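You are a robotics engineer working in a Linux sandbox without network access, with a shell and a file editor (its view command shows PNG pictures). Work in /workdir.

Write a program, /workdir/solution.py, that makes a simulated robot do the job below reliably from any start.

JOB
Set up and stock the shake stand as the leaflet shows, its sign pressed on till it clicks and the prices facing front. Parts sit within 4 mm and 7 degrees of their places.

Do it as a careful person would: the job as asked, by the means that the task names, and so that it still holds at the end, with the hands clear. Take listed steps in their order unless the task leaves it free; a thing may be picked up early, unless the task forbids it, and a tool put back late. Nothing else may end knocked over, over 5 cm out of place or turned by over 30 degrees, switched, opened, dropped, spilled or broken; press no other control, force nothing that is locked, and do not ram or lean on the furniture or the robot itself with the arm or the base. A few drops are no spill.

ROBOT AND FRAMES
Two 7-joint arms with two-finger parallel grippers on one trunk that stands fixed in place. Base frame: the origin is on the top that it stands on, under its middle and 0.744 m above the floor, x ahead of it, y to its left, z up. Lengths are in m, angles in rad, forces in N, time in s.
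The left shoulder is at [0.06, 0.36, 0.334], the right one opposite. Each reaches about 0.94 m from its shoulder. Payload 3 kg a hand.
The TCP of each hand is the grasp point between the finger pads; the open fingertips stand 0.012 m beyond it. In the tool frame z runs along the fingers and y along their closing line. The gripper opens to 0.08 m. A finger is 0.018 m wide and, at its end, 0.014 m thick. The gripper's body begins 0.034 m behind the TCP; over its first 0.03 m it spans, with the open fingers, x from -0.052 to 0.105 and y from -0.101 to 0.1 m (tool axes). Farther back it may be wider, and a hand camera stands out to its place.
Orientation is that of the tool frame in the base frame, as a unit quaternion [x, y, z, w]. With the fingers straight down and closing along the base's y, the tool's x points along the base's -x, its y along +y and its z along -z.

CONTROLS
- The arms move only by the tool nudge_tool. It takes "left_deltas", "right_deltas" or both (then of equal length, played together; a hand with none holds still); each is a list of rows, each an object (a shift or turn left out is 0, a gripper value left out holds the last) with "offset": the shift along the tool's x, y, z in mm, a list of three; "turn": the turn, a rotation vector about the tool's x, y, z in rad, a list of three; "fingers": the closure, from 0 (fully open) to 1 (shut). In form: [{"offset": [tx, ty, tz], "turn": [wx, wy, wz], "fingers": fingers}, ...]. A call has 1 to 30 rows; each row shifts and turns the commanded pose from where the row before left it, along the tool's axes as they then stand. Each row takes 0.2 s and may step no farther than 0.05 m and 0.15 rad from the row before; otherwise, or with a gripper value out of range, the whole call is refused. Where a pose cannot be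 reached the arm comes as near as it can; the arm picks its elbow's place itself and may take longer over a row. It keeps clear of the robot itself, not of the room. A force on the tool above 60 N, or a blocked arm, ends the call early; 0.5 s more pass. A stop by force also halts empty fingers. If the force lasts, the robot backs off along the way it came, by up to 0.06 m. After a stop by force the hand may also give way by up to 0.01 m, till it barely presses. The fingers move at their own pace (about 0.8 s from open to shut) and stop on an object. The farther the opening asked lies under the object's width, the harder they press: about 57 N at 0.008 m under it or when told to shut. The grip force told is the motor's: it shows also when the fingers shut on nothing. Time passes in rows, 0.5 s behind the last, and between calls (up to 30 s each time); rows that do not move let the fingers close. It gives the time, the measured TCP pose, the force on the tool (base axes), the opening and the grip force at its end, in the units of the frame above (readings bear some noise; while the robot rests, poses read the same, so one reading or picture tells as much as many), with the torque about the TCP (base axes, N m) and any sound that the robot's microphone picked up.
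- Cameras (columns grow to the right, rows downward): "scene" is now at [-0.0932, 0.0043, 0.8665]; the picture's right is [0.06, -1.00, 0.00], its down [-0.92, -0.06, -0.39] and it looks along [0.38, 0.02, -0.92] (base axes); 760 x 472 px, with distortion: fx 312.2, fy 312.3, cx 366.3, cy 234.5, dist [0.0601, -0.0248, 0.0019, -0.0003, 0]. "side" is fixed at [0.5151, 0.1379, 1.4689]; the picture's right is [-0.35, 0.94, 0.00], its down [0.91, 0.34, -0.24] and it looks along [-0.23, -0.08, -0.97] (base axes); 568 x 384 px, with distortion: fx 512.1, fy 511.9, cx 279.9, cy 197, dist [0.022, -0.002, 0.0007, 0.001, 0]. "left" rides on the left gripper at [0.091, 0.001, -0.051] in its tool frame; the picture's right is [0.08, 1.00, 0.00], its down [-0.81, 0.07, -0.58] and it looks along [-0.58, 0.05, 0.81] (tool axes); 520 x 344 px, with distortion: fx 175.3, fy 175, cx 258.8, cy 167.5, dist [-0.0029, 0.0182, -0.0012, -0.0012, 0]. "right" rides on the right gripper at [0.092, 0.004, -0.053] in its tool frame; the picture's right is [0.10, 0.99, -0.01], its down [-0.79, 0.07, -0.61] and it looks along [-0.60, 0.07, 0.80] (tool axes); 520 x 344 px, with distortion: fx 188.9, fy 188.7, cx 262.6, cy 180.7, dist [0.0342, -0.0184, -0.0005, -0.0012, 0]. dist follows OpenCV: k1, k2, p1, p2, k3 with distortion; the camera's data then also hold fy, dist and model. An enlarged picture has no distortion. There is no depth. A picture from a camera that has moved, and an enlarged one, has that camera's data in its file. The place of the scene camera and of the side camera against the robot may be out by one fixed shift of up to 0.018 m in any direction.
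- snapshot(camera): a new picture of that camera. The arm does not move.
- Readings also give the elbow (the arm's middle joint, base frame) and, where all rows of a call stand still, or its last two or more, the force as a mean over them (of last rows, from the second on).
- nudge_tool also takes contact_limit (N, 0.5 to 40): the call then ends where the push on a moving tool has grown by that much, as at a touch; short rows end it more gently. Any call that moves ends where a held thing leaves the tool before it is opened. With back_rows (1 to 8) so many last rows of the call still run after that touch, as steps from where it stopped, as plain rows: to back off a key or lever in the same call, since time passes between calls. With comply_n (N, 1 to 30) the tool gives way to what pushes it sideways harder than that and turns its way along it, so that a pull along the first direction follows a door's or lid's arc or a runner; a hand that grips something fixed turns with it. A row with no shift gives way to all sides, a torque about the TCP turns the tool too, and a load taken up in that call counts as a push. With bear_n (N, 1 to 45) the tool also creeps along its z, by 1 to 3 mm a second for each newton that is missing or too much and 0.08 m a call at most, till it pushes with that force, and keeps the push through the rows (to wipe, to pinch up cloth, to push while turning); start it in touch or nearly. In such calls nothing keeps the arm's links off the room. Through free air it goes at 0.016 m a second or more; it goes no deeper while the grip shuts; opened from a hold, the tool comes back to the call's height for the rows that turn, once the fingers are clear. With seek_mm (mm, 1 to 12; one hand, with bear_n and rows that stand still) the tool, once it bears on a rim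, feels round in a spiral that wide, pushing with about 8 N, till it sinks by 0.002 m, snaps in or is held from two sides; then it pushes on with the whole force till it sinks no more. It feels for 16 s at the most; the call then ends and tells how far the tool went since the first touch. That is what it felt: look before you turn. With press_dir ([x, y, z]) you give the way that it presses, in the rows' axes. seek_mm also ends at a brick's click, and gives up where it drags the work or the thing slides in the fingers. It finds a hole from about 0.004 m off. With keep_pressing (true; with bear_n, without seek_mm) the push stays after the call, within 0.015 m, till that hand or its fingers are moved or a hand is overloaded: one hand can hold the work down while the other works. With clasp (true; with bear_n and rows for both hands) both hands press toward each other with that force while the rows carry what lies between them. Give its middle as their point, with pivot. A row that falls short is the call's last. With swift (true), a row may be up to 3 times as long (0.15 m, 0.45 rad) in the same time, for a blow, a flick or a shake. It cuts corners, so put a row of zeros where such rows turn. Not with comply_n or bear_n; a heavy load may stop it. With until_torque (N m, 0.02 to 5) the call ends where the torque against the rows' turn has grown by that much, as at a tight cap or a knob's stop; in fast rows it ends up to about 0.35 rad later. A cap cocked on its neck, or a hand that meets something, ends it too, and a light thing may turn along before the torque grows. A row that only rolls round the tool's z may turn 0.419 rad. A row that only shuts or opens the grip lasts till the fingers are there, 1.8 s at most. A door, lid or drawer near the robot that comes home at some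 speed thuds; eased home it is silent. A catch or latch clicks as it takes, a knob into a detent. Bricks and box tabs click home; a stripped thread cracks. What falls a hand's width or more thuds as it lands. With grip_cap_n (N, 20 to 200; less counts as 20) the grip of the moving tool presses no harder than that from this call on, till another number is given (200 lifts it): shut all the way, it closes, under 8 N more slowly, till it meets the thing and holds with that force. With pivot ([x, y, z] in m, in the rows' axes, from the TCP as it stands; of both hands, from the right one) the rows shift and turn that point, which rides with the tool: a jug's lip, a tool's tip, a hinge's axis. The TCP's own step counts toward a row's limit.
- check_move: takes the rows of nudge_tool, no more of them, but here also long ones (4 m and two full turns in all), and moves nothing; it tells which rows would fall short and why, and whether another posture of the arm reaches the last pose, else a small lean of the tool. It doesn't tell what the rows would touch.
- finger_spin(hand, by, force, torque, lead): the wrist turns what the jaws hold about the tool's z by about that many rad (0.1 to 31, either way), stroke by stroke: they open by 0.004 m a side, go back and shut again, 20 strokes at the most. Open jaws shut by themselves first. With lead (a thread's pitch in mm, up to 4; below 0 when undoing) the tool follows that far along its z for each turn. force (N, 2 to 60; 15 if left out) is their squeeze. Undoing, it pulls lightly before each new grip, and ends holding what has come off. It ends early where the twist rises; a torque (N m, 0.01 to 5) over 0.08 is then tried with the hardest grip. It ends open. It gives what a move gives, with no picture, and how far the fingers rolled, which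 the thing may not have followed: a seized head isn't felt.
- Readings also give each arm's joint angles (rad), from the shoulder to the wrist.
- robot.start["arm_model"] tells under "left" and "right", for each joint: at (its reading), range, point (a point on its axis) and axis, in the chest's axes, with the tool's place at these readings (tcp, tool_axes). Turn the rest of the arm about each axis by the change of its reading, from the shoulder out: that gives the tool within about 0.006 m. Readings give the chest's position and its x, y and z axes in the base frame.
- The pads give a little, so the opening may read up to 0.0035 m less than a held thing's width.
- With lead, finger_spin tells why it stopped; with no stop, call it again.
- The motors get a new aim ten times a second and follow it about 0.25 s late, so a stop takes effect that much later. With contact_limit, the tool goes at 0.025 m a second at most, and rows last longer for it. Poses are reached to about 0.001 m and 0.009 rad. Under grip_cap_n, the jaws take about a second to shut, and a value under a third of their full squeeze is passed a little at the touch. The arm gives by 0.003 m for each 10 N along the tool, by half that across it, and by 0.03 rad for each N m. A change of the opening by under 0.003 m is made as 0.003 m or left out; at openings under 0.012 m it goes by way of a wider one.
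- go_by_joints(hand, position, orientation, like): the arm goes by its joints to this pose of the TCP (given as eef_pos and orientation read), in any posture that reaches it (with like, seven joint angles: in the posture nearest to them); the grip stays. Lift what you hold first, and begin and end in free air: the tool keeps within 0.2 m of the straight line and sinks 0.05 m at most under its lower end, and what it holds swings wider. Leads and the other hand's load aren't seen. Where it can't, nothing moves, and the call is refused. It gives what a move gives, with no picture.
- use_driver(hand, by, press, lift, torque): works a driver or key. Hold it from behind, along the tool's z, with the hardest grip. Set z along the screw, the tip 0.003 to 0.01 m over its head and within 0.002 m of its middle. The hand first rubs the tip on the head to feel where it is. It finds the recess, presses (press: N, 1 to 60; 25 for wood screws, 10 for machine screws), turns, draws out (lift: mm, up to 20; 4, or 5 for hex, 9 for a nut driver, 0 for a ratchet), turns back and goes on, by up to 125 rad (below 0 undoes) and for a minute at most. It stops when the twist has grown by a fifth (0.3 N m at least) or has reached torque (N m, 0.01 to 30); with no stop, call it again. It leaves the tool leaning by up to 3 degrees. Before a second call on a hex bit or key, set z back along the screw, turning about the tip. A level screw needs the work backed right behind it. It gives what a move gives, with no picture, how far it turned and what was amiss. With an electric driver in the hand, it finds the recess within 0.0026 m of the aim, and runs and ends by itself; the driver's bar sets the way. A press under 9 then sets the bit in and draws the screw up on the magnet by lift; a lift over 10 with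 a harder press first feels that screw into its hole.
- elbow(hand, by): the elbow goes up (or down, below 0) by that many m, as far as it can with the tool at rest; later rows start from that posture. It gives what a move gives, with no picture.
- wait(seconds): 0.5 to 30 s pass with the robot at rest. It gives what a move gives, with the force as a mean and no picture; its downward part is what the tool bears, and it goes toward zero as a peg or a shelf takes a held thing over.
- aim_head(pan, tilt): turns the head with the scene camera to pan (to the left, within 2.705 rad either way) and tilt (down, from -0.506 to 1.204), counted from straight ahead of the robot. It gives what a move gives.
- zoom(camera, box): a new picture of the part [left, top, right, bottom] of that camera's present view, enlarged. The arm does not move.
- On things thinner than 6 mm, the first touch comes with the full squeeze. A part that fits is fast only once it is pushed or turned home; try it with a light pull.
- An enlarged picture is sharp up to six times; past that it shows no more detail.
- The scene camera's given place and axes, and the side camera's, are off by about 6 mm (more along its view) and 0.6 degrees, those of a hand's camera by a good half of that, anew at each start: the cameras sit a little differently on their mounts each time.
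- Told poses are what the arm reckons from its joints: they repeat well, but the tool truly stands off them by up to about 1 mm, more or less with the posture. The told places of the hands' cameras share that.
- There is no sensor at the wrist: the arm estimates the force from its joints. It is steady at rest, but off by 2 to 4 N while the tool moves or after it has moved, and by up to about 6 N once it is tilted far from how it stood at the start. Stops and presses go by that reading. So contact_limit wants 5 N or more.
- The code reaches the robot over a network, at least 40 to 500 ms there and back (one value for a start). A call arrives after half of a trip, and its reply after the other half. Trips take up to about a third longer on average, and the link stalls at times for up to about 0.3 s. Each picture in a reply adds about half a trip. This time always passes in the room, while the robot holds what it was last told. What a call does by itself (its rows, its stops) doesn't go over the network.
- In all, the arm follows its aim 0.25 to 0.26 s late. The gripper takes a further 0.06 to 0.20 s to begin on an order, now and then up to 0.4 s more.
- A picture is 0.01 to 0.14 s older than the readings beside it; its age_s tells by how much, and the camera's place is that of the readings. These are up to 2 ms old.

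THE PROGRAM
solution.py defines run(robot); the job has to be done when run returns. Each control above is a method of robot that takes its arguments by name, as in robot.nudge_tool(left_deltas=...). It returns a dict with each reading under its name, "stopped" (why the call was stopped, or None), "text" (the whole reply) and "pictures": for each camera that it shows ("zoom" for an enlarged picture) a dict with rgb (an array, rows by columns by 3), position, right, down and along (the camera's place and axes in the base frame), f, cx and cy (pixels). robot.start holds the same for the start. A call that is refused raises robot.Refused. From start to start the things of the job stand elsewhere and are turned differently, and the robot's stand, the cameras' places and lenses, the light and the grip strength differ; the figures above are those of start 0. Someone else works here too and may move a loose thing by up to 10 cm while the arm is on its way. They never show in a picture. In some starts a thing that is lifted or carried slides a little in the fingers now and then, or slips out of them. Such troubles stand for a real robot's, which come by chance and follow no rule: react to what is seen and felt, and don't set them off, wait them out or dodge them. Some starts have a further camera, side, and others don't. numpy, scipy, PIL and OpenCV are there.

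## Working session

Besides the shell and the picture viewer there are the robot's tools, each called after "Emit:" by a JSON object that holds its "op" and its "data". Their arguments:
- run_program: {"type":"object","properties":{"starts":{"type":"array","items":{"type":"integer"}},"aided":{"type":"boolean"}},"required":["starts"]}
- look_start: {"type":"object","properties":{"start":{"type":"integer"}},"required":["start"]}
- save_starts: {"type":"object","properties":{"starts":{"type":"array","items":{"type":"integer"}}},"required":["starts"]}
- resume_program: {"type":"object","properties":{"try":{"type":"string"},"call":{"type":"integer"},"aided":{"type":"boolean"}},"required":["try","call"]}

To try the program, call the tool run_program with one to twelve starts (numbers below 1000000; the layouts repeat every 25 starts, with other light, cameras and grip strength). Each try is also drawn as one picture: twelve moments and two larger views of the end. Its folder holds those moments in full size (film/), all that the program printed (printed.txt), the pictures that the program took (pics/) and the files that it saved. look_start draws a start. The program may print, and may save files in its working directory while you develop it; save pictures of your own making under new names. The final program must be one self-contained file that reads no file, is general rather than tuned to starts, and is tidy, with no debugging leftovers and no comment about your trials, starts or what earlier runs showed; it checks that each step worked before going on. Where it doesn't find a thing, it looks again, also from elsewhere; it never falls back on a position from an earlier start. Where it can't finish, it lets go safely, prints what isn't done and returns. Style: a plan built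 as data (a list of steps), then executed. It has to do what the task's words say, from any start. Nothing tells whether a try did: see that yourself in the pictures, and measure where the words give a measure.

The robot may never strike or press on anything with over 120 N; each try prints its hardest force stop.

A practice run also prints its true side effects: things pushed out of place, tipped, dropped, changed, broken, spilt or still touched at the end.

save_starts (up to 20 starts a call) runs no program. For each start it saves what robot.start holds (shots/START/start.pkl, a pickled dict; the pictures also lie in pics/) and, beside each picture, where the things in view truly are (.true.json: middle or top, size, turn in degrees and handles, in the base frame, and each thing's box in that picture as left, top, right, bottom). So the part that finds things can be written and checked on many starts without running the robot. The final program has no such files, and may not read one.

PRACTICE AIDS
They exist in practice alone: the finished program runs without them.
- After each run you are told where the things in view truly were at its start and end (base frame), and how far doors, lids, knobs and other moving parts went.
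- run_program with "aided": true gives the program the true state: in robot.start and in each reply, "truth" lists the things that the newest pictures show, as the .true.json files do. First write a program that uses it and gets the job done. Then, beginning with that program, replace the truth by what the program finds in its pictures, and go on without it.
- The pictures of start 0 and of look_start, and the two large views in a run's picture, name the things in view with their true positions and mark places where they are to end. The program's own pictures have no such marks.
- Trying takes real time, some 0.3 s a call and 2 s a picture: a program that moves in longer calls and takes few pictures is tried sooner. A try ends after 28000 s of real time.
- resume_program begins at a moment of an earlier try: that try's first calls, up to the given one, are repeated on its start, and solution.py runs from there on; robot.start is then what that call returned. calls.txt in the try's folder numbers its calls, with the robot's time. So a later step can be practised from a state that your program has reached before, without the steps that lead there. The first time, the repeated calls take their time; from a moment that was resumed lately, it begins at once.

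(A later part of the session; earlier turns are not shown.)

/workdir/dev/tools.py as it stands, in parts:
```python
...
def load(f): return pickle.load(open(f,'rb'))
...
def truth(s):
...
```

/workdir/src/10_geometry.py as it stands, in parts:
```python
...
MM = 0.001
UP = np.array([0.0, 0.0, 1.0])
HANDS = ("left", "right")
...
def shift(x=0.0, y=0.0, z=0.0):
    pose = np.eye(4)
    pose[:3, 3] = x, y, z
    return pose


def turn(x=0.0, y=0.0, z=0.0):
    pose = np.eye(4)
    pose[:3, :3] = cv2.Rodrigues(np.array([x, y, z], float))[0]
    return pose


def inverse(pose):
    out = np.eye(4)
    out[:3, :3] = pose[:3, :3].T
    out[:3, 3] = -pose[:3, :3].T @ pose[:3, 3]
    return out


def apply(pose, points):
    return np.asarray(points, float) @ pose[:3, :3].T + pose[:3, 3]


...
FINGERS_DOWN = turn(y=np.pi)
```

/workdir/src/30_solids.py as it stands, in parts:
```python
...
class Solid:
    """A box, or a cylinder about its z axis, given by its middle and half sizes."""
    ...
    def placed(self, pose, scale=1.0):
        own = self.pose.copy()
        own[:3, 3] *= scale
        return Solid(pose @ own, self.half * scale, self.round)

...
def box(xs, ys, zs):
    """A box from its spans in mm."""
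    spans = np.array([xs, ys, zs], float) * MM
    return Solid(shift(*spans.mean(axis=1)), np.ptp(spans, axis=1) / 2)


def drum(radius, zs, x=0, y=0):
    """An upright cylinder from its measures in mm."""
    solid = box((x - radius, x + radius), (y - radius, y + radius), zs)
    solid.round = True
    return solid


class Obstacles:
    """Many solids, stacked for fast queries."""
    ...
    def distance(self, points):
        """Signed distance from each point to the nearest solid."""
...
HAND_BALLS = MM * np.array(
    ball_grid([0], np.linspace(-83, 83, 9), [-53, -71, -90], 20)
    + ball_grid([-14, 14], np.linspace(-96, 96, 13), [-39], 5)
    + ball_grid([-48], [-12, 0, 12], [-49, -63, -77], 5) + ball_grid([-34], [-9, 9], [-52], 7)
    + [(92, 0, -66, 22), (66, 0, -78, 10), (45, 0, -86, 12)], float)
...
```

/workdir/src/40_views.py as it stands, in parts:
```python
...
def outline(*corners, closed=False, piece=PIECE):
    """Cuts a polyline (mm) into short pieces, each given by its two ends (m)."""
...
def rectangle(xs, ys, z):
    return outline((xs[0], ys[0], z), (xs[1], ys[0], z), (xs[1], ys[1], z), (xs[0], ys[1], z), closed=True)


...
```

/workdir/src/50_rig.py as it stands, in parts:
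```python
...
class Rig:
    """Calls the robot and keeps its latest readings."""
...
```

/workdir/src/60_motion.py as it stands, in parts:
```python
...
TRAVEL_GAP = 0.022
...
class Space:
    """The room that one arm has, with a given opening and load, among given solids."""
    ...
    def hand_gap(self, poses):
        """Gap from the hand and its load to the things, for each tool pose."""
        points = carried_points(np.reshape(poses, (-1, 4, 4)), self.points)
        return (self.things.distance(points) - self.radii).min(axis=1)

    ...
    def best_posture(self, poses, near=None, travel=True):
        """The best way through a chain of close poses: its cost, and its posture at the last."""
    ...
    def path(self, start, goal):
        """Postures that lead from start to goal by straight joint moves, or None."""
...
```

View /workdir/v/a.png

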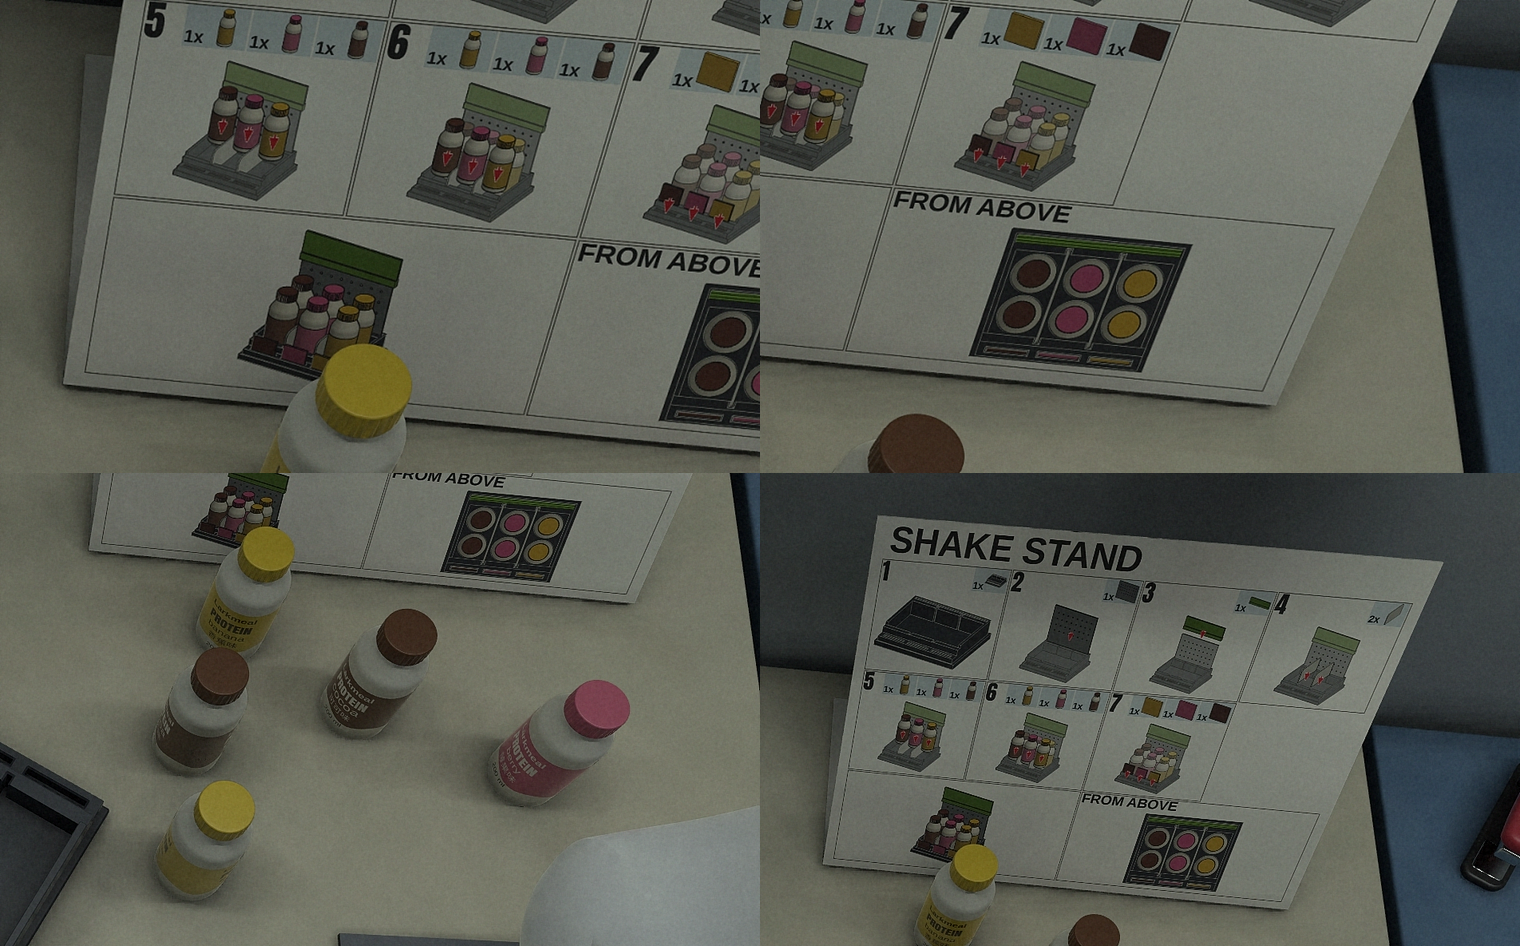

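```bash
cd /workdir && cat > src/45_things.py <<'E'


# ---------------------------------------------------------------------------
# The things of the job, in mm at their nominal size. Each has its origin in
# the middle of its underside, its width along x and its front toward -y.
# ---------------------------------------------------------------------------

FLOOR = 14.0
LANES = (-60.7, 0.0, 60.7)
ROWS = {"back": 30.7, "front": -23.3}
PANEL_SLOT = 72.4
TICKET_SLOT = -72.1
TRAY_MIDDLE = 3.7
CLIP_DEPTH = 12.0
RACK_FLOOR = 6.0
HALF_TURN = turn(z=np.pi)


@dataclass
class Shape:
    solids: list
    edges: np.ndarray
    height: float
    turns: int = 1

    def symmetries(self):
        return [turn(z=2 * np.pi * k / self.turns) for k in range(self.turns)]


def plate_edges(half_width, half_thickness, low, high, corner=0.0):
    edges = []
    for y in (-half_thickness, half_thickness):
        edges.append(outline((corner - half_width, y, high), (half_width - corner, y, high)))
        edges += [outline((x, y, low), (x, y, high - corner)) for x in (-half_width, half_width)]
    return np.concatenate(edges)


def base_edges():
    edges = [outline((-95, -51, 48), (-95, 79.5, 48), (95, 79.5, 48), (95, -51, 48)),
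             outline((-89.7, -51, 48), (-89.7, 58.4, 48), (89.7, 58.4, 48), (89.7, -51, 48)),
             outline((-95, -62, 26), (-95, -81.2, 26), (95, -81.2, 26), (95, -62, 26)),
             rectangle((-95, 95), (-62.1, -51.1), 40), rectangle((-89.7, 89.7), (-51.1, 58.4), FLOOR)]
    edges += [outline((x, 79.5, FLOOR), (x, 79.5, 48)) for x in (-95, 95)]
    edges += [rectangle((x - 25.5, x + 25.5), (-76.1, -68.1), 26) for x in LANES]
    return np.concatenate(edges)


SHAPES = {
    "base": Shape([box((-100, 100), (-83, 83), (0, FLOOR)), box((-95, 95), (58.4, 79.5), (0, 48)),
                   box((-95, 95), (-62.1, -51.1), (0, 40)), box((-95, 95), (-81.2, -60), (0, 26)),
                   box((-95, -89.7), (-51, 70), (0, 48)), box((89.7, 95), (-51, 70), (0, 48))],
                  base_edges(), 48),
    "rack": Shape([box((-150, 150), (-72, 72), (0, 18))], rectangle((-150, 150), (-72, 72), 18), 18),
    "panel": Shape([box((-88, 88), (-1.5, 1.5), (0, 150))], plate_edges(88, 1.5, 0, 150), 150, 2),
    "sign": Shape([box((-92, 92), (-5, 5), (0, 16)), box((-92, 92), (-1.5, 1.5), (0, 58))],
                  plate_edges(92, 1.5, 16, 58), 58, 2),
    "divider": Shape([box((-60, 60), (-1.5, 1.5), (0, 58))], plate_edges(60, 1.5, 0, 58, 13), 58, 2),
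    "ticket": Shape([box((-23, 23), (-2, 2), (0, 42))], plate_edges(23, 2, 0, 42), 42),
    "bottle": Shape([drum(25, (0, 92)), drum(21, (0, 101)), drum(17, (0, 124))], None, 124, 12),
}


@dataclass(eq=False)
class Thing:
    kind: str
    pose: np.ndarray
    colour: str = ""

    @property
    def shape(self):
        return SHAPES[self.kind]

    def solids(self, scale, pose=None):
        return [solid.placed(self.pose if pose is None else pose, scale) for solid in self.shape.solids]
E
cat > src/70_grasps.py <<'E'


# ---------------------------------------------------------------------------
# Choosing how to take a part from where it is to where it goes
# ---------------------------------------------------------------------------

HAND_GAP = 0.003


@dataclass
class Grip:
    """The tool's pose in the part's frame, the width that it holds and how much it opens to take it."""
    pose: np.ndarray
    width: float
    opening: float
    cost: float


def grips_of(kind, scale):
    """The ways to hold a part from above, best first."""
    top = SHAPES[kind].height * scale
    if kind == "ticket":
        width, spare, depth, turns, offsets, steepest = 46, 10, 5, (90, -90), (0,), 70
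    elif kind == "bottle":
        width, spare, depth, turns, offsets, steepest = 34, 22, 6, (0,), (0,), 50
    else:
        width, spare, depth, turns, steepest = 3, 17, 10, (0,), 50
        offsets = (0, -20, 20, -40, 40) if kind == "divider" else (0, -25, 25)
    own = Obstacles([solid.placed(np.eye(4), scale) for solid in SHAPES[kind].solids])
    grips = []
    for about, offset, tilt in itertools.product(turns, offsets, range(-steepest, steepest + 1, 10)):
        pose = (shift(offset * MM, 0, (top - depth) * MM) @ turn(z=np.radians(about)) @ FINGERS_DOWN
                @ turn(y=np.radians(tilt)))
        if (own.distance(apply(pose, HAND_BALLS[:, :3])) - HAND_BALLS[:, 3]).min() > HAND_GAP:
            cost = (tilt / 45) ** 2 + abs(offset) / (80 if kind == "divider" else 20)
            grips.append(Grip(pose, width * scale * MM, (width * scale + spare) * MM, cost))
    return sorted(grips, key=lambda grip: grip.cost)


@dataclass
class Column:
    """A straight way down to a tool pose: its cost, its height and the posture at its top."""
    cost: float = np.inf
    tool: np.ndarray = None
    height: float = 0.0
    joints: np.ndarray = None


def best_column(empty, loaded, tools, near):
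    """The best of the columns over the tool poses, for the empty hand and for the loaded one."""
    best = Column()
    heights = np.arange(0, 0.2, 0.01)
    for tool in tools:
        poses = np.array([shift(z=height) @ tool for height in heights])
        gaps = empty.hand_gap(poses)
        free = (np.minimum(gaps, loaded.hand_gap(poses)) > TRAVEL_GAP) & (heights > 0.055)
        if not free.any() or gaps[:free.argmax()].min() < HAND_GAP:
            continue
        height = heights[free.argmax()]
        chain = [shift(z=z) @ tool for z in np.linspace(0, height, int(height / 0.04) + 2)]
        cost, joints = loaded.best_posture(chain, near)
        cost += max(0.0, 1 - gaps.min() / 0.008)
        if cost < best.cost:
            best = Column(cost, tool, height, joints)
    return best
E
cat > dev/off.py <<'E'
import sys,glob,pickle,time; sys.path.insert(0,'dev')
exec(''.join(open(f).read() for f in sorted(glob.glob('/workdir/src/*.py'))))
from tools import truth
class Fake:
    Refused=Exception
    def __init__(s,k): s.start=pickle.load(open(f'/workdir/shots/{k}/start.pkl','rb'))
E
cat > dev/t3.py <<'E'
exec(open('dev/off.py').read())
for k in range(12):
    t={}
    for j in(k,k+25):
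        for n,v in truth(j).items():
            for a in v: t.setdefault(n,{})[tuple(a['centre'][:2])]=a
    print(k,{n:[(c,a['yaw']) for c,a in v.items()] for n,v in t.items() if n in('base','sign','ticket','leaflet')},list(t['bottle']))
E
python3 dev/t3.py
```

```text
0 {'sign': [((0.28, 0.396), 95.0)], 'ticket': [((0.218, 0.462), 95.0), ((0.224, 0.392), 95.0), ((0.229, 0.321), 95.0)], 'base': [((0.211, 0.008), 61.0)], 'leaflet': [((0.515, -0.3), -94.0)]} [(0.147, -0.44), (0.199, -0.165), (0.277, -0.395), (0.287, -0.166), (0.321, -0.284), (0.376, -0.199)]
1 {'sign': [((0.289, 0.444), 77.0)], 'ticket': [((0.214, 0.384), 77.0), ((0.231, 0.457), 77.0), ((0.247, 0.53), 77.0)], 'base': [((0.378, 0.145), -81.0)], 'leaflet': [((0.599, -0.169), -89.0)]} [(0.148, -0.056), (0.157, 0.057), (0.162, -0.279), (0.303, -0.187), (0.31, -0.1), (0.372, -0.028)]
2 {'sign': [((0.428, 0.451), 125.0)], 'ticket': [((0.336, 0.477), 125.0), ((0.379, 0.416), 125.0), ((0.422, 0.355), 125.0)], 'base': [((0.374, 0.146), -8.0)], 'leaflet': [((0.649, -0.168), -89.0)]} [(0.202, 0.236), (0.231, -0.258), (0.24, -0.074), (0.354, -0.214), (0.432, -0.031), (0.464, -0.112)]
3 {'sign': [((0.329, 0.402), 93.0)], 'ticket': [((0.266, 0.472), 93.0), ((0.27, 0.398), 93.0), ((0.274, 0.324), 93.0)], 'base': [((0.4, 0.125), 0.0)], 'leaflet': [((0.628, -0.252), -91.0)]} [(0.099, -0.167), (0.205, -0.259), (0.221, -0.007), (0.314, -0.051), (0.361, -0.289), (0.398, -0.167)]
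4 {'sign': [((0.264, 0.366), 74.0)], 'ticket': [((0.184, 0.31), 74.0), ((0.206, 0.383), 74.0), ((0.227, 0.456), 74.0)], 'base': [((0.184, 0.041), -91.0)], 'leaflet': [((0.631, -0.23), -89.0)]} [(0.104, -0.137), (0.326, -0.208), (0.381, 0.052), (0.425, -0.206), (0.459, 0.138), (0.465, -0.065)]
5 {'sign': [((0.463, 0.129), 110.0)], 'ticket': [((0.387, 0.174), 110.0), ((0.411, 0.109), 110.0), ((0.435, 0.044), 110.0)], 'base': [((0.392, -0.178), 106.0)], 'leaflet': [((0.63, -0.555), -90.0)]} [(0.172, -0.616), (0.248, -0.358), (0.293, -0.434), (0.347, -0.507), (0.378, -0.662), (0.421, -0.383)]
6 {'sign': [((0.402, 0.451), 60.0)], 'ticket': [((0.31, 0.415), 60.0), ((0.349, 0.482), 60.0), ((0.387, 0.548), 60.0)], 'base': [((0.385, 0.128), 139.0)], 'leaflet': [((0.598, -0.243), -99.0)]} [(0.178, 0.121), (0.233, -0.083), (0.24, -0.205), (0.352, -0.308), (0.367, -0.073), (0.425, -0.181)]
7 {'sign': [((0.246, 0.52), 98.0)], 'ticket': [((0.172, 0.589), 98.0), ((0.183, 0.511), 98.0), ((0.194, 0.432), 98.0)], 'base': [((0.289, 0.181), -88.0)]} [(0.162, 0.077), (0.24, -0.186), (0.305, 0.023), (0.32, -0.081), (0.364, -0.182), (0.446, 0.091)]
8 {'sign': [((0.277, 0.371), 91.0)], 'ticket': [((0.219, 0.443), 91.0), ((0.22, 0.37), 91.0), ((0.221, 0.298), -89.0)], 'base': [((0.372, 0.088), 111.0)], 'leaflet': [((0.629, -0.128), -84.0)]} [(0.081, 0.077), (0.181, -0.121), (0.198, 0.155), (0.216, -0.263), (0.319, -0.232), (0.348, -0.151)]
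9 {'sign': [((0.311, 0.389), 91.0)], 'ticket': [((0.252, 0.461), 91.0), ((0.253, 0.388), 91.0), ((0.254, 0.315), 91.0)], 'base': [((0.281, 0.098), -125.0)], 'leaflet': [((0.609, -0.273), -92.0)]} [(0.13, -0.077), (0.269, -0.128), (0.35, -0.226), (0.352, -0.11), (0.353, -0.378), (0.448, -0.262)]
10 {'sign': [((0.291, 0.418), 85.0)], 'ticket': [((0.223, 0.347), 85.0), ((0.23, 0.424), 85.0), ((0.237, 0.501), 85.0)], 'base': [((0.321, 0.131), 97.0)], 'leaflet': [((0.656, -0.22), -86.0)]} [(0.175, -0.264), (0.242, -0.142), (0.273, -0.056), (0.376, -0.053), (0.452, -0.352), (0.491, -0.147)]
11 {'sign': [((0.244, 0.335), 82.0)], 'ticket': [((0.171, 0.267), 82.0), ((0.182, 0.344), 82.0), ((0.193, 0.422), 82.0), ((0.171, 0.266), 82.0), ((0.194, 0.422), 82.0)], 'base': [((0.321, 0.01), -76.0)], 'leaflet': [((0.67, -0.233), -88.0), ((0.669, -0.233), -88.0)]} [(0.18, -0.232), (0.291, -0.403), (0.291, -0.184), (0.428, -0.274), (0.457, 0.121), (0.474, -0.16)]
```

```bash
cd /workdir && cat > dev/layouts.py <<'E'
def layout(k):
    t={}
    for j in(k,k+25,k+50,k+75):
        for n,v in truth(j).items():
            for a in v:
                L=t.setdefault(n,[])
                if not any(np.hypot(*np.subtract(a['centre'],b['centre'])[:2])<0.01 for b in L): L.append(a)
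    b=t['base'][0];s=b['size'][0]/0.2;z=b['foot_top_z'][0]
    P=lambda a,zz=z:shift(*a['centre'][:2],zz)@turn(z=np.radians(a['yaw']))
    rack=P(t['sign'][0])@HALF_TURN@shift(y=-4.5*s*MM)
    L=t.get('leaflet',[dict(centre=[0.62,-0.2,0.13],size=[0.42,0.2,0.27],yaw=-90)])[0]
    flips=[abs((a['yaw']-t['sign'][0]['yaw']+180)%360-180)>90 for a in sorted(t['ticket'],key=lambda a:apply(inverse(rack),a['centre'])[0])]
    return dict(s=s,z=z,base=P(b),rack=rack,bottles=[P(a) for a in t['bottle']],leaflet=L,flips=flips)
def things_of(l):
    s=l['s'];at=lambda T,x,y,z:T@shift(x*s*MM,y*s*MM,z*s*MM)
    B,R=l['base'],l['rack'];Q=turn(z=np.pi/2)
    jobs=[(Thing('panel',at(R,0,55,6)@turn(x=0.05)),at(B,0,PANEL_SLOT,FLOOR)),(Thing('sign',at(R,0,4.5,6)),at(B,0,PANEL_SLOT,FLOOR+138))]
    jobs+=[(Thing('divider',at(R,135*k,0,6)@Q),at(B,30.35*k,TRAY_MIDDLE,FLOOR)@Q) for k in(-1,1)]
    spots=[at(B,x,y,FLOOR) for y in ROWS.values() for x in LANES]
    jobs+=[(Thing('bottle',p),g) for p,g in zip(l['bottles'],spots)]
    jobs+=[(Thing('ticket',at(R,75*(k-1),-55,6)@(np.eye(4) if l['flips'][k] else HALF_TURN)),at(B,LANES[lane],TICKET_SLOT,FLOOR+8)) for k,lane in((2,1),(0,2),(1,0))]
    L=l['leaflet']
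    fixed=[Solid(shift(*L['centre'])@turn(z=np.radians(L['yaw'])),np.array(L['size'])/2),box((-500,1000),(-1500,1500),(-100,l['z']*1000)),box((L['centre'][0]*1000+115,1500),(-1500,1500),(-100,2000)),box((-500,1000),(L['centre'][1]*1000+990,1500),(0,250))]
    return [Thing('base',B),Thing('rack',R)],jobs,fixed
E
cat > dev/study.py <<'E'
exec(open('dev/off.py').read());exec(open('dev/layouts.py').read())
rig=Rig(Fake(0));PARK=np.array([-1.2,-0.3,0,2.1,0,1.3,0])
def study(l,name):
    stay,jobs,fixed=things_of(l);s=l['s'];out=[];t0=time.time()
    for part,goal in jobs:
        others=[t for t in stay+[j[0] for j in jobs] if t is not part and not(part.kind==t.kind=='ticket' and t.colour)]
        solids=fixed+[x for t in others for x in t.solids(s)]
        best=(np.inf,);why=set()
        for g in grips_of(part.kind,s):
            if g.cost+1.2>best[0]: break
            for h in HANDS:
                e=Space(rig,h,solids,g.opening,other_joints=PARK);ld=Space(rig,h,solids,g.width,part.solids(s,inverse(g.pose)),PARK)
                a=best_column(e,ld,[part.pose@y@g.pose for y in part.shape.symmetries()],None)
                e=Space(rig,h,solids,max(g.width+0.006,0.014),other_joints=PARK)
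                b=best_column(e,ld,[goal@y@g.pose for y in part.shape.symmetries()],a.joints)
                why|={h[0]+n for n,c in(('pick',a),('place',b)) if c.cost<99}
                c=g.cost+a.cost+b.cost
                if c<best[0]: best=(c,h[0],round(np.degrees(np.arcsin(g.pose[2,0]))))
        out.append(part.kind[:2]+(':%.1f%s%d'%best if best[0]<99 else ':FAIL'+str(why)))
        part.pose=goal;part.colour='x'
    print(name,' '.join(out),'%.0fs'%(time.time()-t0),flush=True)
if __name__=='__main__':
  for k in map(int,sys.argv[1:]): study(layout(k),k)
E
export OMP_NUM_THREADS=1 OPENBLAS_NUM_THREADS=1; (timeout 500 python3 dev/study.py 0 1 2 3 4 5 > v/s1.txt 2>&1 &  timeout 500 python3 dev/study.py 6 7 8 9 10 11 > v/s2.txt 2>&1; wait); cat v/s1.txt v/s2.txt
```

```text
0 pa:1.3r-20 si:1.2l10 di:FAIL{'lpick'} di:FAIL{'rpick', 'lpick'} bo:FAIL{'rpick'} bo:FAIL{'rpick', 'lpick'} bo:FAIL{'rpick', 'lpick'} bo:0.4l0 bo:0.7l0 bo:0.7l-10 ti:FAIL{'rpick', 'lpick'} ti:FAIL{'lpick'} ti:FAIL{'lpick'} 51s
1 pa:1.5l20 si:0.8l-10 di:FAIL{'lpick'} di:FAIL{'rpick', 'lpick'} bo:FAIL{'rpick', 'lpick'} bo:FAIL{'rpick', 'lpick'} bo:FAIL{'rpick', 'lpick'} bo:0.9l0 bo:0.3l0 bo:0.2r0 ti:FAIL{'rpick', 'lpick'} ti:FAIL{'lpick'} ti:FAIL{'lpick'} 76s
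2 pa:0.7l0 si:0.2l0 di:FAIL{'lpick'} di:FAIL{'rpick', 'lpick'} bo:FAIL{'rpick', 'lpick'} bo:FAIL{'rpick', 'lpick'} bo:FAIL{'rpick', 'lpick'} bo:0.8l0 bo:0.2r0 bo:0.2r0 ti:FAIL{'lpick'} ti:FAIL{'lpick'} ti:FAIL{'rpick', 'lpick'} 58s
3 pa:1.2l0 si:1.0l-10 di:FAIL{'lpick'} di:FAIL{'lpick'} bo:FAIL{'rpick', 'lpick'} bo:FAIL{'rpick', 'lpick'} bo:FAIL{'rpick', 'lpick'} bo:0.3r0 bo:0.6l0 bo:0.3r0 ti:FAIL{'rpick', 'lpick'} ti:FAIL{'lpick'} ti:FAIL{'lpick'} 62s
4 pa:2.1r-10 si:1.0l-10 di:FAIL{'lpick'} di:FAIL{'rpick', 'lpick'} bo:FAIL{'rpick', 'lpick'} bo:FAIL{'rpick', 'lpick'} bo:FAIL{'rpick', 'lpick'} bo:0.3r0 bo:0.6r0 bo:0.5l-10 ti:FAIL{'rpick', 'lpick'} ti:FAIL{'lpick'} ti:FAIL{'rpick', 'lpick'} 68s
5 pa:0.3l0 si:0.3l0 di:FAIL{'rpick', 'lpick'} di:FAIL{'rpick', 'lpick'} bo:FAIL{'rpick'} bo:FAIL{'rpick', 'lpick'} bo:FAIL{'rpick', 'lpick'} bo:1.1r0 bo:0.5r0 bo:0.2r0 ti:FAIL{'rpick', 'lpick'} ti:FAIL{'rpick', 'lpick'} ti:FAIL{'rpick', 'lpick'} 46s
6 pa:0.2l0 si:0.3l0 di:FAIL{'lpick'} di:FAIL{'lpick', 'rpick'} bo:FAIL{'lpick', 'rpick'} bo:FAIL{'lpick', 'rpick'} bo:FAIL{'lpick', 'rpick'} bo:0.5l0 bo:0.3r0 bo:0.4r0 ti:1.4l-30 ti:1.9l-30 ti:1.4l-30 73s
7 pa:1.2l20 si:1.0l-10 di:FAIL{'lpick'} di:FAIL{'lpick'} bo:FAIL{'lpick', 'rpick'} bo:FAIL{'lpick', 'rpick'} bo:FAIL{'lpick', 'rpick'} bo:1.0r20 bo:0.5r0 bo:1.0r0 ti:7.5l40 ti:2.7l-30 ti:FAIL{'lpick'} 78s
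8 pa:1.3r10 si:0.9l-10 di:FAIL{'lpick'} di:FAIL{'lpick', 'rpick'} bo:FAIL{'lpick', 'rpick'} bo:FAIL{'lpick', 'rpick'} bo:FAIL{'lpick', 'rpick'} bo:1.5l10 bo:0.4l0 bo:0.4l0 ti:FAIL{'lpick', 'rpick'} ti:FAIL{'lpick'} ti:FAIL{'lpick'} 58s
9 pa:1.1r-10 si:0.9l-10 di:FAIL{'lpick'} di:FAIL{'lpick', 'rpick'} bo:FAIL{'lpick', 'rpick'} bo:FAIL{'lpick', 'rpick'} bo:FAIL{'lpick', 'rpick'} bo:0.3r0 bo:1.1r-10 bo:0.4r-10 ti:FAIL{'lpick', 'rpick'} ti:FAIL{'lpick'} ti:FAIL{'lpick'} 64s
10 pa:1.6r-20 si:1.3l-10 di:FAIL{'lpick'} di:FAIL{'lpick', 'rpick'} bo:FAIL{'lpick', 'rpick'} bo:FAIL{'lpick', 'rpick'} bo:FAIL{'lpick', 'rpick'} bo:0.2r0 bo:0.4r0 bo:0.7r0 ti:2.8r-30 ti:2.4l-30 ti:3.1l-30 53s
11 pa:3.0r-40 si:1.1l-10 di:FAIL{'lpick'} di:FAIL{'lpick', 'rpick'} bo:FAIL{'lpick', 'rpick'} bo:FAIL{'lpick', 'rpick'} bo:FAIL{'lpick', 'rpick'} bo:0.3r0 bo:0.4l0 bo:0.2r0 ti:2.4r-30 ti:FAIL{'lpick', 'rplace', 'lplace'} ti:4.8r-30 64s
```

```bash
cd /workdir && python3 - <<'E'
s=open('src/70_grasps.py').read()
s=s[:s.index('@dataclass\nclass Column')]+'''@dataclass
class Approach:
    """A way in to a tool pose: offsets from that pose outward, and the posture at the outer end."""
    cost: float = np.inf
    turn: np.ndarray = None
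    offsets: list = None
    joints: np.ndarray = None


def best_approach(empty, loaded, pose, turns, grip, rise=0.0, away=np.zeros(3), near=None):
    """The best way to a part's pose for the empty and the loaded hand, over the part's like turns.

    Its last stretch, of the given rise, is straight down; above that it slants toward away.
    """
    best = Approach()
    heights = np.arange(0, 0.2, 0.01)
    offsets = np.outer(heights, UP) + np.outer(np.clip(heights - rise, 0, 0.04), away)
    for own_turn in turns:
        poses = np.array([pose @ own_turn @ grip.pose] * len(offsets))
        poses[:, :3, 3] += offsets
        if empty.hand_gap(poses[0])[0] < HAND_GAP:
            continue
        gaps = empty.hand_gap(poses)
        free = (np.minimum(gaps, loaded.hand_gap(poses)) > TRAVEL_GAP) & (heights > max(rise, 0.055))
        top = free.argmax()
        if not top or gaps[:top].min() < HAND_GAP:
            continue
        cost, joints = loaded.best_posture(poses[[*range(0, top, 4), top]], near)
        cost += max(0.0, 1 - gaps[:top].min() / 0.008)
        if cost < best.cost:
            corners = sorted({0, int(np.ceil(rise / 0.01)), min(top, int(np.ceil(rise / 0.01)) + 4), top})
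            best = Approach(cost, own_turn, list(offsets[corners]), joints)
    return best
'''
open('src/70_grasps.py','w').write(s)
s=open('dev/study.py').read()
s=s.replace("best_column(e,ld,[part.pose@y@g.pose for y in part.shape.symmetries()],None)","best_approach(e,ld,part.pose,part.shape.symmetries(),g)")
s=s.replace("best_column(e,ld,[goal@y@g.pose for y in part.shape.symmetries()],a.joints)","best_approach(e,ld,goal,part.shape.symmetries(),g,dict(divider=0.05,bottle=0.07,ticket=0.02).get(part.kind,0.03),-l['base'][:3,1]*(part.kind not in('panel','sign')),a.joints)")
open('dev/study.py','w').write(s)
E
export OMP_NUM_THREADS=1 OPENBLAS_NUM_THREADS=1; (timeout 500 python3 dev/study.py 0 1 2 3 4 5 > v/s1.txt 2>&1 &  timeout 500 python3 dev/study.py 6 7 8 9 10 11 > v/s2.txt 2>&1; wait); cat v/s1.txt v/s2.txt
```

```text
0 pa:1.3r-20 si:1.2l10 di:1.3l-10 di:0.7r-10 bo:3.0r-50 bo:1.0l10 bo:1.7r10 bo:0.3l0 bo:0.7l0 bo:0.7l-10 ti:FAIL{'lpick', 'rpick'} ti:FAIL{'lpick'} ti:FAIL{'lpick'} 25s
1 pa:1.5l20 si:0.8l-10 di:1.5l0 di:0.8r-10 bo:1.2r10 bo:1.0l10 bo:2.0l-40 bo:1.0l0 bo:0.4l0 bo:0.2r0 ti:FAIL{'lpick', 'rpick'} ti:FAIL{'lpick'} ti:FAIL{'lpick'} 29s
2 pa:0.7l0 si:0.2l0 di:1.2l-10 di:1.1l-20 bo:1.3r10 bo:1.2l10 bo:0.9l10 bo:0.8l0 bo:0.2r0 bo:0.2r0 ti:FAIL{'lpick'} ti:FAIL{'lpick'} ti:FAIL{'lpick', 'rpick'} 17s
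3 pa:1.2l0 si:1.0l-10 di:1.0l-20 di:3.4l20 bo:1.0l10 bo:1.5l20 bo:0.8l10 bo:0.3r0 bo:0.5l0 bo:0.3r0 ti:FAIL{'lpick', 'rpick'} ti:FAIL{'lpick'} ti:FAIL{'lpick'} 27s
4 pa:2.1r-10 si:1.0l-10 di:2.4l-10 di:2.3r10 bo:1.7l-30 bo:1.5l-20 bo:1.1r-20 bo:0.3r0 bo:0.8r0 bo:0.6l-10 ti:FAIL{'lpick', 'rpick'} ti:FAIL{'lpick'} ti:FAIL{'lpick', 'rpick'} 36s
5 pa:0.3l0 si:0.3l0 di:0.5l-10 di:0.3l-10 bo:1.1r10 bo:1.8l-30 bo:0.9r-30 bo:0.3r-10 bo:0.5r0 bo:0.2r0 ti:FAIL{'lpick', 'rpick'} ti:FAIL{'lpick', 'rpick'} ti:FAIL{'lpick', 'rpick'} 23s
6 pa:0.2l0 si:0.3l0 di:1.0l-10 di:1.2r-10 bo:0.7r-20 bo:1.0r-20 bo:1.0l-20 bo:0.5l0 bo:0.3r0 bo:0.5r0 ti:1.4l-30 ti:1.8l-30 ti:1.4l-30 21s
7 pa:1.2l20 si:1.0l-10 di:1.8l-20 di:2.6l30 bo:1.1r-20 bo:1.6r-20 bo:0.6r-20 bo:1.9l20 bo:0.8r0 bo:1.0r0 ti:4.9l40 ti:2.9l-30 ti:FAIL{'lpick'} 44s
8 pa:1.3r10 si:0.9l-10 di:2.8l0 di:0.8r-20 bo:1.1r10 bo:0.8l10 bo:0.9r10 bo:1.9l20 bo:0.7l0 bo:0.3l0 ti:FAIL{'rpick', 'lpick'} ti:FAIL{'lpick'} ti:FAIL{'lpick'} 27s
9 pa:1.1r-10 si:0.9l-10 di:1.5l-20 di:1.0r-10 bo:0.9r20 bo:0.9r10 bo:0.8r10 bo:0.4r0 bo:1.2r-10 bo:0.4r-10 ti:FAIL{'rpick', 'lpick'} ti:FAIL{'lpick'} ti:FAIL{'lpick'} 33s
10 pa:1.6r-20 si:1.3l-10 di:0.8l-20 di:1.3r-20 bo:1.1l-30 bo:0.9l-20 bo:1.1r-20 bo:0.2r0 bo:0.4r0 bo:0.7r0 ti:2.8r-30 ti:2.4l-30 ti:3.2l-30 26s
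11 pa:3.0r-40 si:1.1l-10 di:1.5l-10 di:0.8r0 bo:0.7l-20 bo:1.3r-30 bo:0.7r-20 bo:0.4r0 bo:0.4l0 bo:0.2r0 ti:2.5r-30 ti:FAIL{'rplace', 'lpick', 'lplace'} ti:FAIL{'rpick', 'lpick'} 26s
```

```bash
cd /workdir && sed -i 's/= 46, 10, 5, (90, -90)/= 46, 10, 0, (90, -90)/' src/70_grasps.py && sed -i 's/FLOOR+8/FLOOR+4/' dev/layouts.py && python3 - <<'E'
s=open('dev/study.py').read()
s=s.replace("        best=(np.inf,);why=set()","        best=(np.inf,);why=set()\n        if part.kind not in KINDS: part.pose=goal;continue")
s=s.replace("def study","import os;KINDS=os.environ.get('K','panel sign divider bottle ticket')\ndef study")
open('dev/study.py','w').write(s)
E
export K=ticket OMP_NUM_THREADS=1 OPENBLAS_NUM_THREADS=1; (timeout 500 python3 dev/study.py 0 1 2 3 4 5 > v/s1.txt 2>&1 &  timeout 500 python3 dev/study.py 6 7 8 9 10 11 > v/s2.txt 2>&1; wait); cat v/s1.txt v/s2.txt
```

```text
0 ti:FAIL{'rpick', 'lpick'} ti:FAIL{'lpick'} ti:FAIL{'lpick'} 2s
1 ti:FAIL{'rpick', 'lpick'} ti:FAIL{'lpick'} ti:FAIL{'lpick'} 2s
2 ti:FAIL{'lpick'} ti:FAIL{'lpick'} ti:FAIL{'rpick', 'lpick'} 3s
3 ti:FAIL{'rpick', 'lpick'} ti:FAIL{'lpick'} ti:FAIL{'lpick'} 2s
4 ti:FAIL{'rpick', 'lpick'} ti:FAIL{'lpick'} ti:FAIL{'rpick', 'lpick'} 2s
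5 ti:FAIL{'rpick', 'lpick'} ti:FAIL{'rpick', 'lpick'} ti:FAIL{'rpick', 'lpick'} 6s
6 ti:1.3l-30 ti:1.8l-30 ti:1.4l-30 3s
7 ti:4.9l40 ti:2.9l-30 ti:FAIL{'lpick'} 2s
8 ti:FAIL{'lpick', 'rpick'} ti:FAIL{'lpick'} ti:FAIL{'lpick'} 2s
9 ti:FAIL{'lpick', 'rpick'} ti:FAIL{'lpick'} ti:FAIL{'lpick'} 2s
10 ti:2.6r-30 ti:2.3l-30 ti:3.1l-30 2s
11 ti:2.5r-30 ti:FAIL{'lpick', 'lplace', 'rplace'} ti:FAIL{'rpick', 'lpick'} 2s
```

```bash
cd /workdir && python3 - <<'E'
s=open('src/70_grasps.py').read()
s=s.replace("= 46, 10, 0, (90, -90)","= 46, 10, 6, (90, -90)").replace("= 34, 22, 6,","= 34, 22, 9,").replace("= 3, 17, 10,","= 3, 17, 13,")
s=s.replace("@ turn(y=np.radians(tilt)))","@ turn(y=np.radians(tilt)) @ shift(z=-0.007 if kind == \"ticket\" else -0.003))")
s=s.replace("HAND_GAP = 0.003","HAND_GAP = 0.0025")
open('src/70_grasps.py','w').write(s)
E
export K=ticket OMP_NUM_THREADS=1 OPENBLAS_NUM_THREADS=1; (timeout 500 python3 dev/study.py 0 1 2 3 4 5 > v/s1.txt 2>&1 &  timeout 500 python3 dev/study.py 6 7 8 9 10 11 > v/s2.txt 2>&1; wait); cat v/s1.txt v/s2.txt
```

```text
0 ti:FAIL{'rpick', 'lpick'} ti:3.1l30 ti:3.4l-30 3s
1 ti:2.4r40 ti:1.6l40 ti:3.0l40 3s
2 ti:1.0l-30 ti:1.1l-30 ti:1.0l-30 2s
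3 ti:1.6l-30 ti:FAIL{'lpick'} ti:1.6l-30 2s
4 ti:FAIL{'lpick', 'rpick'} ti:FAIL{'lpick'} ti:FAIL{'rpick', 'lpick'} 2s
5 ti:1.0r-30 ti:1.1r-30 ti:1.0r-30 4s
6 ti:0.8l-30 ti:1.3l-30 ti:1.0l-30 3s
7 ti:3.6l50 ti:2.4l-30 ti:FAIL{'lpick'} 3s
8 ti:FAIL{'lpick', 'rpick'} ti:FAIL{'lpick'} ti:FAIL{'lpick', 'rpick'} 3s
9 ti:FAIL{'lpick', 'rpick'} ti:4.7l60 ti:FAIL{'lpick'} 4s
10 ti:1.8r-30 ti:1.8l-30 ti:1.8l40 2s
11 ti:1.8r40 ti:2.6l50 ti:FAIL{'lpick', 'rpick'} 3s
```

```bash
cd /workdir && cat > dev/t4.py <<'E'
__name__='x'
exec(open('dev/study.py').read())
for k in map(int,sys.argv[1:]):
    l=layout(k);stay,jobs,fixed=things_of(l);s=l['s'];print('layout',k,s)
    for part,goal in jobs:
        if part.kind=='ticket':
            others=[t for t in stay+[j[0] for j in jobs] if t is not part and not(part.kind==t.kind=='ticket' and t.colour)]
            solids=fixed+[x for t in others for x in t.solids(s)]
            rows={}
            gs=[g for g in grips_of('ticket',s) if g.pose[1,2]>-0.2]
            gs.sort(key=lambda g:(g.pose[0,1]>0,g.pose[1,2]))
            for g in gs:
                rows.setdefault('tilt',[]).append(np.degrees(np.arcsin(g.pose[1,2])))
                for h in HANDS:
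                    e=Space(rig,h,solids,g.opening,other_joints=PARK);ld=Space(rig,h,solids,g.width,part.solids(s,inverse(g.pose)),PARK)
                    a=best_approach(e,ld,part.pose,part.shape.symmetries(),g)
                    e=Space(rig,h,solids,g.width+0.006,other_joints=PARK)
                    b=best_approach(e,ld,goal,part.shape.symmetries(),g,0.02,-l['base'][:3,1])
                    rows.setdefault(h[0]+'pick',[]).append(a.cost);rows.setdefault(h[0]+'put',[]).append(b.cost)
                rows.setdefault('gap',[]).append(e.hand_gap(goal@g.pose)[0]*1000)
            for n,r in rows.items(): print('%6s'%n,' '.join('%4.1f'%v if v<99 else '   -' for v in r))
            part.colour='x'
        part.pose=goal
E
python3 dev/t4.py 0 3 4 8 11 | cut -c1-110
```

```text
layout 0 0.945
  tilt -10.0  0.0 10.0 20.0 30.0 40.0 50.0 60.0 70.0 -10.0 -0.0 10.0 20.0 30.0 40.0 50.0 60.0 70.0
 lpick    -    -  1.3    -  1.8    -    -    -    -    -    -  1.5    -  1.8  0.7  0.0  0.5    -
  lput    -    -    -    -    -    -    -    -    -    -    -    -    -    -    -    -    -    -
 rpick    -    -  1.6  0.7  0.3    -    -    -    -    -    -  1.2  0.6  0.3  0.1  0.7    -    -
  rput    -    -    -    -    -    -    -    -    -    -    -    -    -    -    -    -    -    -
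   gap -14.0 -19.2 -12.5 -0.9  5.4  5.7  5.1 -14.5 -32.8 -31.9 -28.7 -13.3 -1.6  5.4  5.7  6.2  6.8  7.7
  tilt -10.0  0.0 10.0 20.0 30.0 40.0 50.0 60.0 70.0 -10.0 -0.0 10.0 20.0 30.0 40.0 50.0 60.0 70.0
 lpick    -    -  1.2    -  1.3    -    -    -    -    -    -  1.3    -  1.1  0.4  0.0  0.5    -
  lput    -    -    -    -  0.9    -    -    -    -    -    -    -    -  0.9    -    -    -    -
 rpick    -    -    -    -    -    -    -    -    -    -    -    -    -    -    -    -    -    -
  rput    -    -    -    -  1.0    -    -    -    -    -    -    -    -  1.0    -    -    -    -
   gap -14.0 -19.2 -12.5 -0.9  5.4  5.7  5.1 -14.5 -32.8 -31.9 -28.7 -13.3 -1.6  5.4  5.7  6.2  6.8  7.7
  tilt -10.0  0.0 10.0 20.0 30.0 40.0 50.0 60.0 70.0 -10.0 -0.0 10.0 20.0 30.0 40.0 50.0 60.0 70.0
 lpick    -    -  1.3    -  1.9    -    -    -    -    -    -    -    -  1.9  0.9  0.0  0.5    -
  lput    -    -    -    -  0.5    -    -    -    -    -    -    -    -  0.5    -    -    -    -
 rpick    -    -    -    -    -    -    -    -    -    -    -    -    -    -    -    -    -    -
  rput    -    -    -    -  0.5    -    -    -    -    -    -    -    -  0.5    -    -    -    -
   gap -14.0 -19.2 -12.5 -0.9  5.4  5.7  5.1 -14.5 -32.8 -31.9 -28.7 -13.3 -1.6  5.4  5.7  6.2  6.8  7.7
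layout 3 0.99
  tilt -10.0  0.0 10.0 20.0 30.0 40.0 50.0 60.0 70.0 -10.0 -0.0 10.0 20.0 30.0 40.0 50.0 60.0 70.0
 lpick    -  1.1  1.7  1.4  0.5    -    -    -    -    -  2.0  1.7  1.5  0.5  0.1  0.1  0.5    -
  lput    -    -    -    -  0.3  0.3  0.2    -    -    -    -    -    -  0.6  0.3  0.3  0.2  0.1
 rpick    -  1.7    -  1.5  0.5    -    -    -    -    -  1.6    -  1.5  0.5  1.4    -    -    -
  rput    -    -    -    -  0.5  0.5  0.4    -    -    -    -    -    -  0.7  0.4  0.4  0.4  0.4
   gap -17.1 -21.5 -11.1  0.5  6.1  6.4  6.9 -11.8 -30.1 -37.3 -29.1 -13.6 -5.2  4.0  6.4  6.9  7.6  8.5
  tilt -10.0  0.0 10.0 20.0 30.0 40.0 50.0 60.0 70.0 -10.0 -0.0 10.0 20.0 30.0 40.0 50.0 60.0 70.0
 lpick  0.9  0.8  1.8  0.9  0.2    -    -    -    -  0.9  0.8  1.8  1.0  0.2  0.0  0.0  0.4    -
  lput    -    -    -    -    -    -    -    -    -    -    -    -    -    -    -    -    -    -
 rpick    -    -    -    -    -    -    -    -    -    -    -    -    -    -    -    -    -    -
  rput    -    -    -    -    -    -    -    -    -    -    -    -    -    -    -    -    -    -
   gap -17.1 -21.5 -11.1  0.5  6.1 -5.2 -17.2 -26.9 -34.0 -37.3 -29.1 -13.6 -5.2  4.0 -5.2 -17.2 -26.9 -34.0
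  tilt -10.0  0.0 10.0 20.0 30.0 40.0 50.0 60.0 70.0 -10.0 -0.0 10.0 20.0 30.0 40.0 50.0 60.0 70.0
 lpick  1.9  1.0  1.7  1.7  0.6    -    -    -    -  1.9  1.1  1.6  1.5  0.6  0.0  0.0  0.4    -
  lput    -    -    -    -  0.3  0.3  0.2    -    -    -    -    -    -  0.6  0.3  0.2  0.2  0.1
 rpick    -    -    -    -    -    -    -    -    -    -    -    -    -    -    -    -    -    -
  rput    -    -    -    -  0.4  0.5  0.4    -    -    -    -    -    -  0.7  0.5  0.4  0.4  0.3
   gap -17.1 -21.5 -11.1  0.5  6.1  6.4  6.9 -11.8 -30.1 -37.3 -29.1 -13.6 -5.2  4.0  6.4  6.9  7.6  8.5
layout 4 1.015
  tilt -10.0  0.0 10.0 20.0 30.0 40.0 50.0 60.0 70.0 -10.0 -0.0 10.0 20.0 30.0 40.0 50.0 60.0 70.0
 lpick    -    -    -    -    -    -    -    -    -    -    -    -    -    -  1.6  0.6  0.3    -
  lput    -    -    -    -    -    -    -    -    -    -    -    -    -    -    -    -    -    -
 rpick    -    -    -  0.8  1.6    -    -    -    -    -    -    -    -    -  1.4  0.3  0.4    -
  rput    -    -    -    -    -    -    -    -    -    -    -    -    -    -    -    -    -    -
   gap -18.9 -20.7 -10.3  1.3  6.5  6.8  7.3 -10.3 -28.6 -38.2 -26.9 -12.5 -7.1  2.0  6.8  7.3  8.0  8.9
  tilt -10.0  0.0 10.0 20.0 30.0 40.0 50.0 60.0 70.0 -10.0 -0.0 10.0 20.0 30.0 40.0 50.0 60.0 70.0
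 lpick    -  2.5  0.9    -  1.7    -    -    -    -    -  3.0  1.0    -  1.7  0.8  0.0  0.3    -
  lput    -    -    -    -    -    -    -    -    -    -    -    -    -    -    -    -    -    -
 rpick    -    -    -    -    -    -    -    -    -    -    -    -    -    -    -    -    -    -
  rput    -    -    -    -    -    -    -    -    -    -    -    -    -    -    -    -    -    -
   gap -18.9 -20.7 -10.3  1.3  6.5  6.8  7.3 -10.3 -28.6 -38.2 -26.9 -12.5 -7.1  2.0  6.8  7.3  8.0  8.9
  tilt -10.0  0.0 10.0 20.0 30.0 40.0 50.0 60.0 70.0 -10.0 -0.0 10.0 20.0 30.0 40.0 50.0 60.0 70.0
 lpick    -    -  2.1    -    -    -    -    -    -    -    -    -    -    -  1.2  0.4  0.3    -
  lput    -    -    -    -    -    -    -    -    -    -    -    -    -    -    -    -    -    -
 rpick    -    -    -    -    -    -    -    -    -    -    -    -    -    -  0.6  0.3  0.9    -
  rput    -    -    -    -    -    -    -    -    -    -    -    -    -    -    -    -    -    -
   gap -18.9 -20.7 -10.3  1.3  6.5  6.8  7.3 -10.3 -28.6 -38.2 -26.9 -12.5 -7.1  2.0  6.8  7.3  8.0  8.9
layout 8 0.96
  tilt -10.0  0.0 10.0 20.0 30.0 40.0 50.0 60.0 70.0 -10.0 -0.0 10.0 20.0 30.0 40.0 50.0 60.0 70.0
 lpick  1.3    -    -    -    -    -    -    -    -  1.3    -    -    -    -    -    -    -    -
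  lput    -    -    -    -    -    -    -    -    -    -    -    -    -    -    -    -    -    -
 rpick  0.9    -    -    -    -    -    -    -    -  0.9    -    -    -    -    -    -    -    -
  rput    -    -    -    -    -    -    -    -    -    -    -    -    -    -    -    -    -    -
   gap -15.0 -20.2 -12.0 -8.4 -23.2 -36.6 -41.3 -41.6 -41.6 -33.7 -29.9 -13.7 -8.4 -23.2 -36.6 -41.3 -41.6 -41
  tilt -10.0  0.0 10.0 20.0 30.0 40.0 50.0 60.0 70.0 -10.0 -0.0 10.0 20.0 30.0 40.0 50.0 60.0 70.0
 lpick    -    -  1.2    -  1.5    -    -    -    -    -    -  1.2    -  1.5  0.7  0.0  0.5    -
  lput    -    -    -    -    -    -    -    -    -    -    -    -    -    -    -    -    -    -
 rpick    -    -    -    -    -    -    -    -    -    -    -    -    -    -    -    -    -    -
  rput    -    -    -    -    -    -    -    -    -    -    -    -    -    -    -    -    -    -
   gap -15.0 -20.2 -12.0 -0.4  5.6  5.9  6.0 -13.6 -31.9 -33.7 -29.9 -13.7 -2.8  5.6  5.9  6.4  7.1  8.0
  tilt -10.0  0.0 10.0 20.0 30.0 40.0 50.0 60.0 70.0 -10.0 -0.0 10.0 20.0 30.0 40.0 50.0 60.0 70.0
 lpick    -    -  1.3    -  2.0    -    -    -    -    -    -    -    -  2.1  1.0  0.0  0.5    -
  lput    -    -    -    -    -    -    -    -    -    -    -    -    -    -    -    -    -    -
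 rpick    -    -    -    -  3.9    -    -    -    -    -    -    -    -  3.1    -    -    -    -
  rput    -    -    -    -    -    -    -    -    -    -    -    -    -    -    -    -    -    -
   gap -18.5 -20.2 -13.0 -23.5 -38.3 -51.6 -63.2 -72.5 -79.5 -33.7 -29.9 -17.3 -23.5 -38.3 -51.6 -63.2 -72.5 -
layout 11 1.045
  tilt -10.0  0.0 10.0 20.0 30.0 40.0 50.0 60.0 70.0 -10.0 -0.0 10.0 20.0 30.0 40.0 50.0 60.0 70.0
 lpick    -    -    -    -    -    -    -    -    -    -    -    -    -    -  1.8  0.7  0.2    -
  lput    -    -    -    -  2.0  1.7  1.8    -    -    -    -    -    -    -  0.3  1.4    -    -
 rpick    -    -    -  0.4  0.2    -    -    -    -    -    -    -  0.4  0.2  0.2  0.1  0.3    -
  rput    -    -    -    -  0.9    -  2.3    -    -    -    -    -    -    -  0.4  1.4    -    -
   gap -20.9 -19.8 -9.3  1.4  7.0  7.3  7.8 -8.5 -26.8 -35.6 -24.3 -12.8 -9.4 -0.3  7.2  7.8  8.5  9.4
  tilt -10.0  0.0 10.0 20.0 30.0 40.0 50.0 60.0 70.0 -10.0 -0.0 10.0 20.0 30.0 40.0 50.0 60.0 70.0
 lpick    -    -    -    -    -    -    -    -    -    -    -    -    -    -  1.2  0.6  0.2    -
  lput    -    -    -    -  1.8    -  1.9    -    -    -    -    -    -    -  0.3  0.4    -    -
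 rpick    -    -    -    -    -    -    -    -    -    -    -    -    -    -    -    -    -    -
  rput    -    -    -    -  0.9  0.9  0.9    -    -    -    -    -    -    -  0.8  0.9  1.5  1.2
   gap -20.9 -19.8 -9.3  1.4  7.0  7.3  7.8 -8.5 -26.8 -35.6 -24.3 -12.8 -9.4 -0.3  7.2  7.8  8.5  9.4
  tilt -10.0  0.0 10.0 20.0 30.0 40.0 50.0 60.0 70.0 -10.0 -0.0 10.0 20.0 30.0 40.0 50.0 60.0 70.0
 lpick    -    -    -    -    -    -    -    -    -    -    -    -    -    -  2.1  0.9  0.2    -
  lput    -    -    -    -    -    -    -    -    -    -    -    -    -    -    -    -    -    -
 rpick    -    -    -    -  1.9    -    -    -    -    -    -    -    -    -  0.5  0.2  0.3    -
  rput    -    -    -    -    -    -    -    -    -    -    -    -    -    -    -    -    -    -
   gap -20.9 -19.8 -9.3  1.4  7.0  7.3  7.8 -8.5 -26.8 -35.6 -24.3 -12.8 -9.4 -0.3  7.2  7.8  8.5  9.4
```

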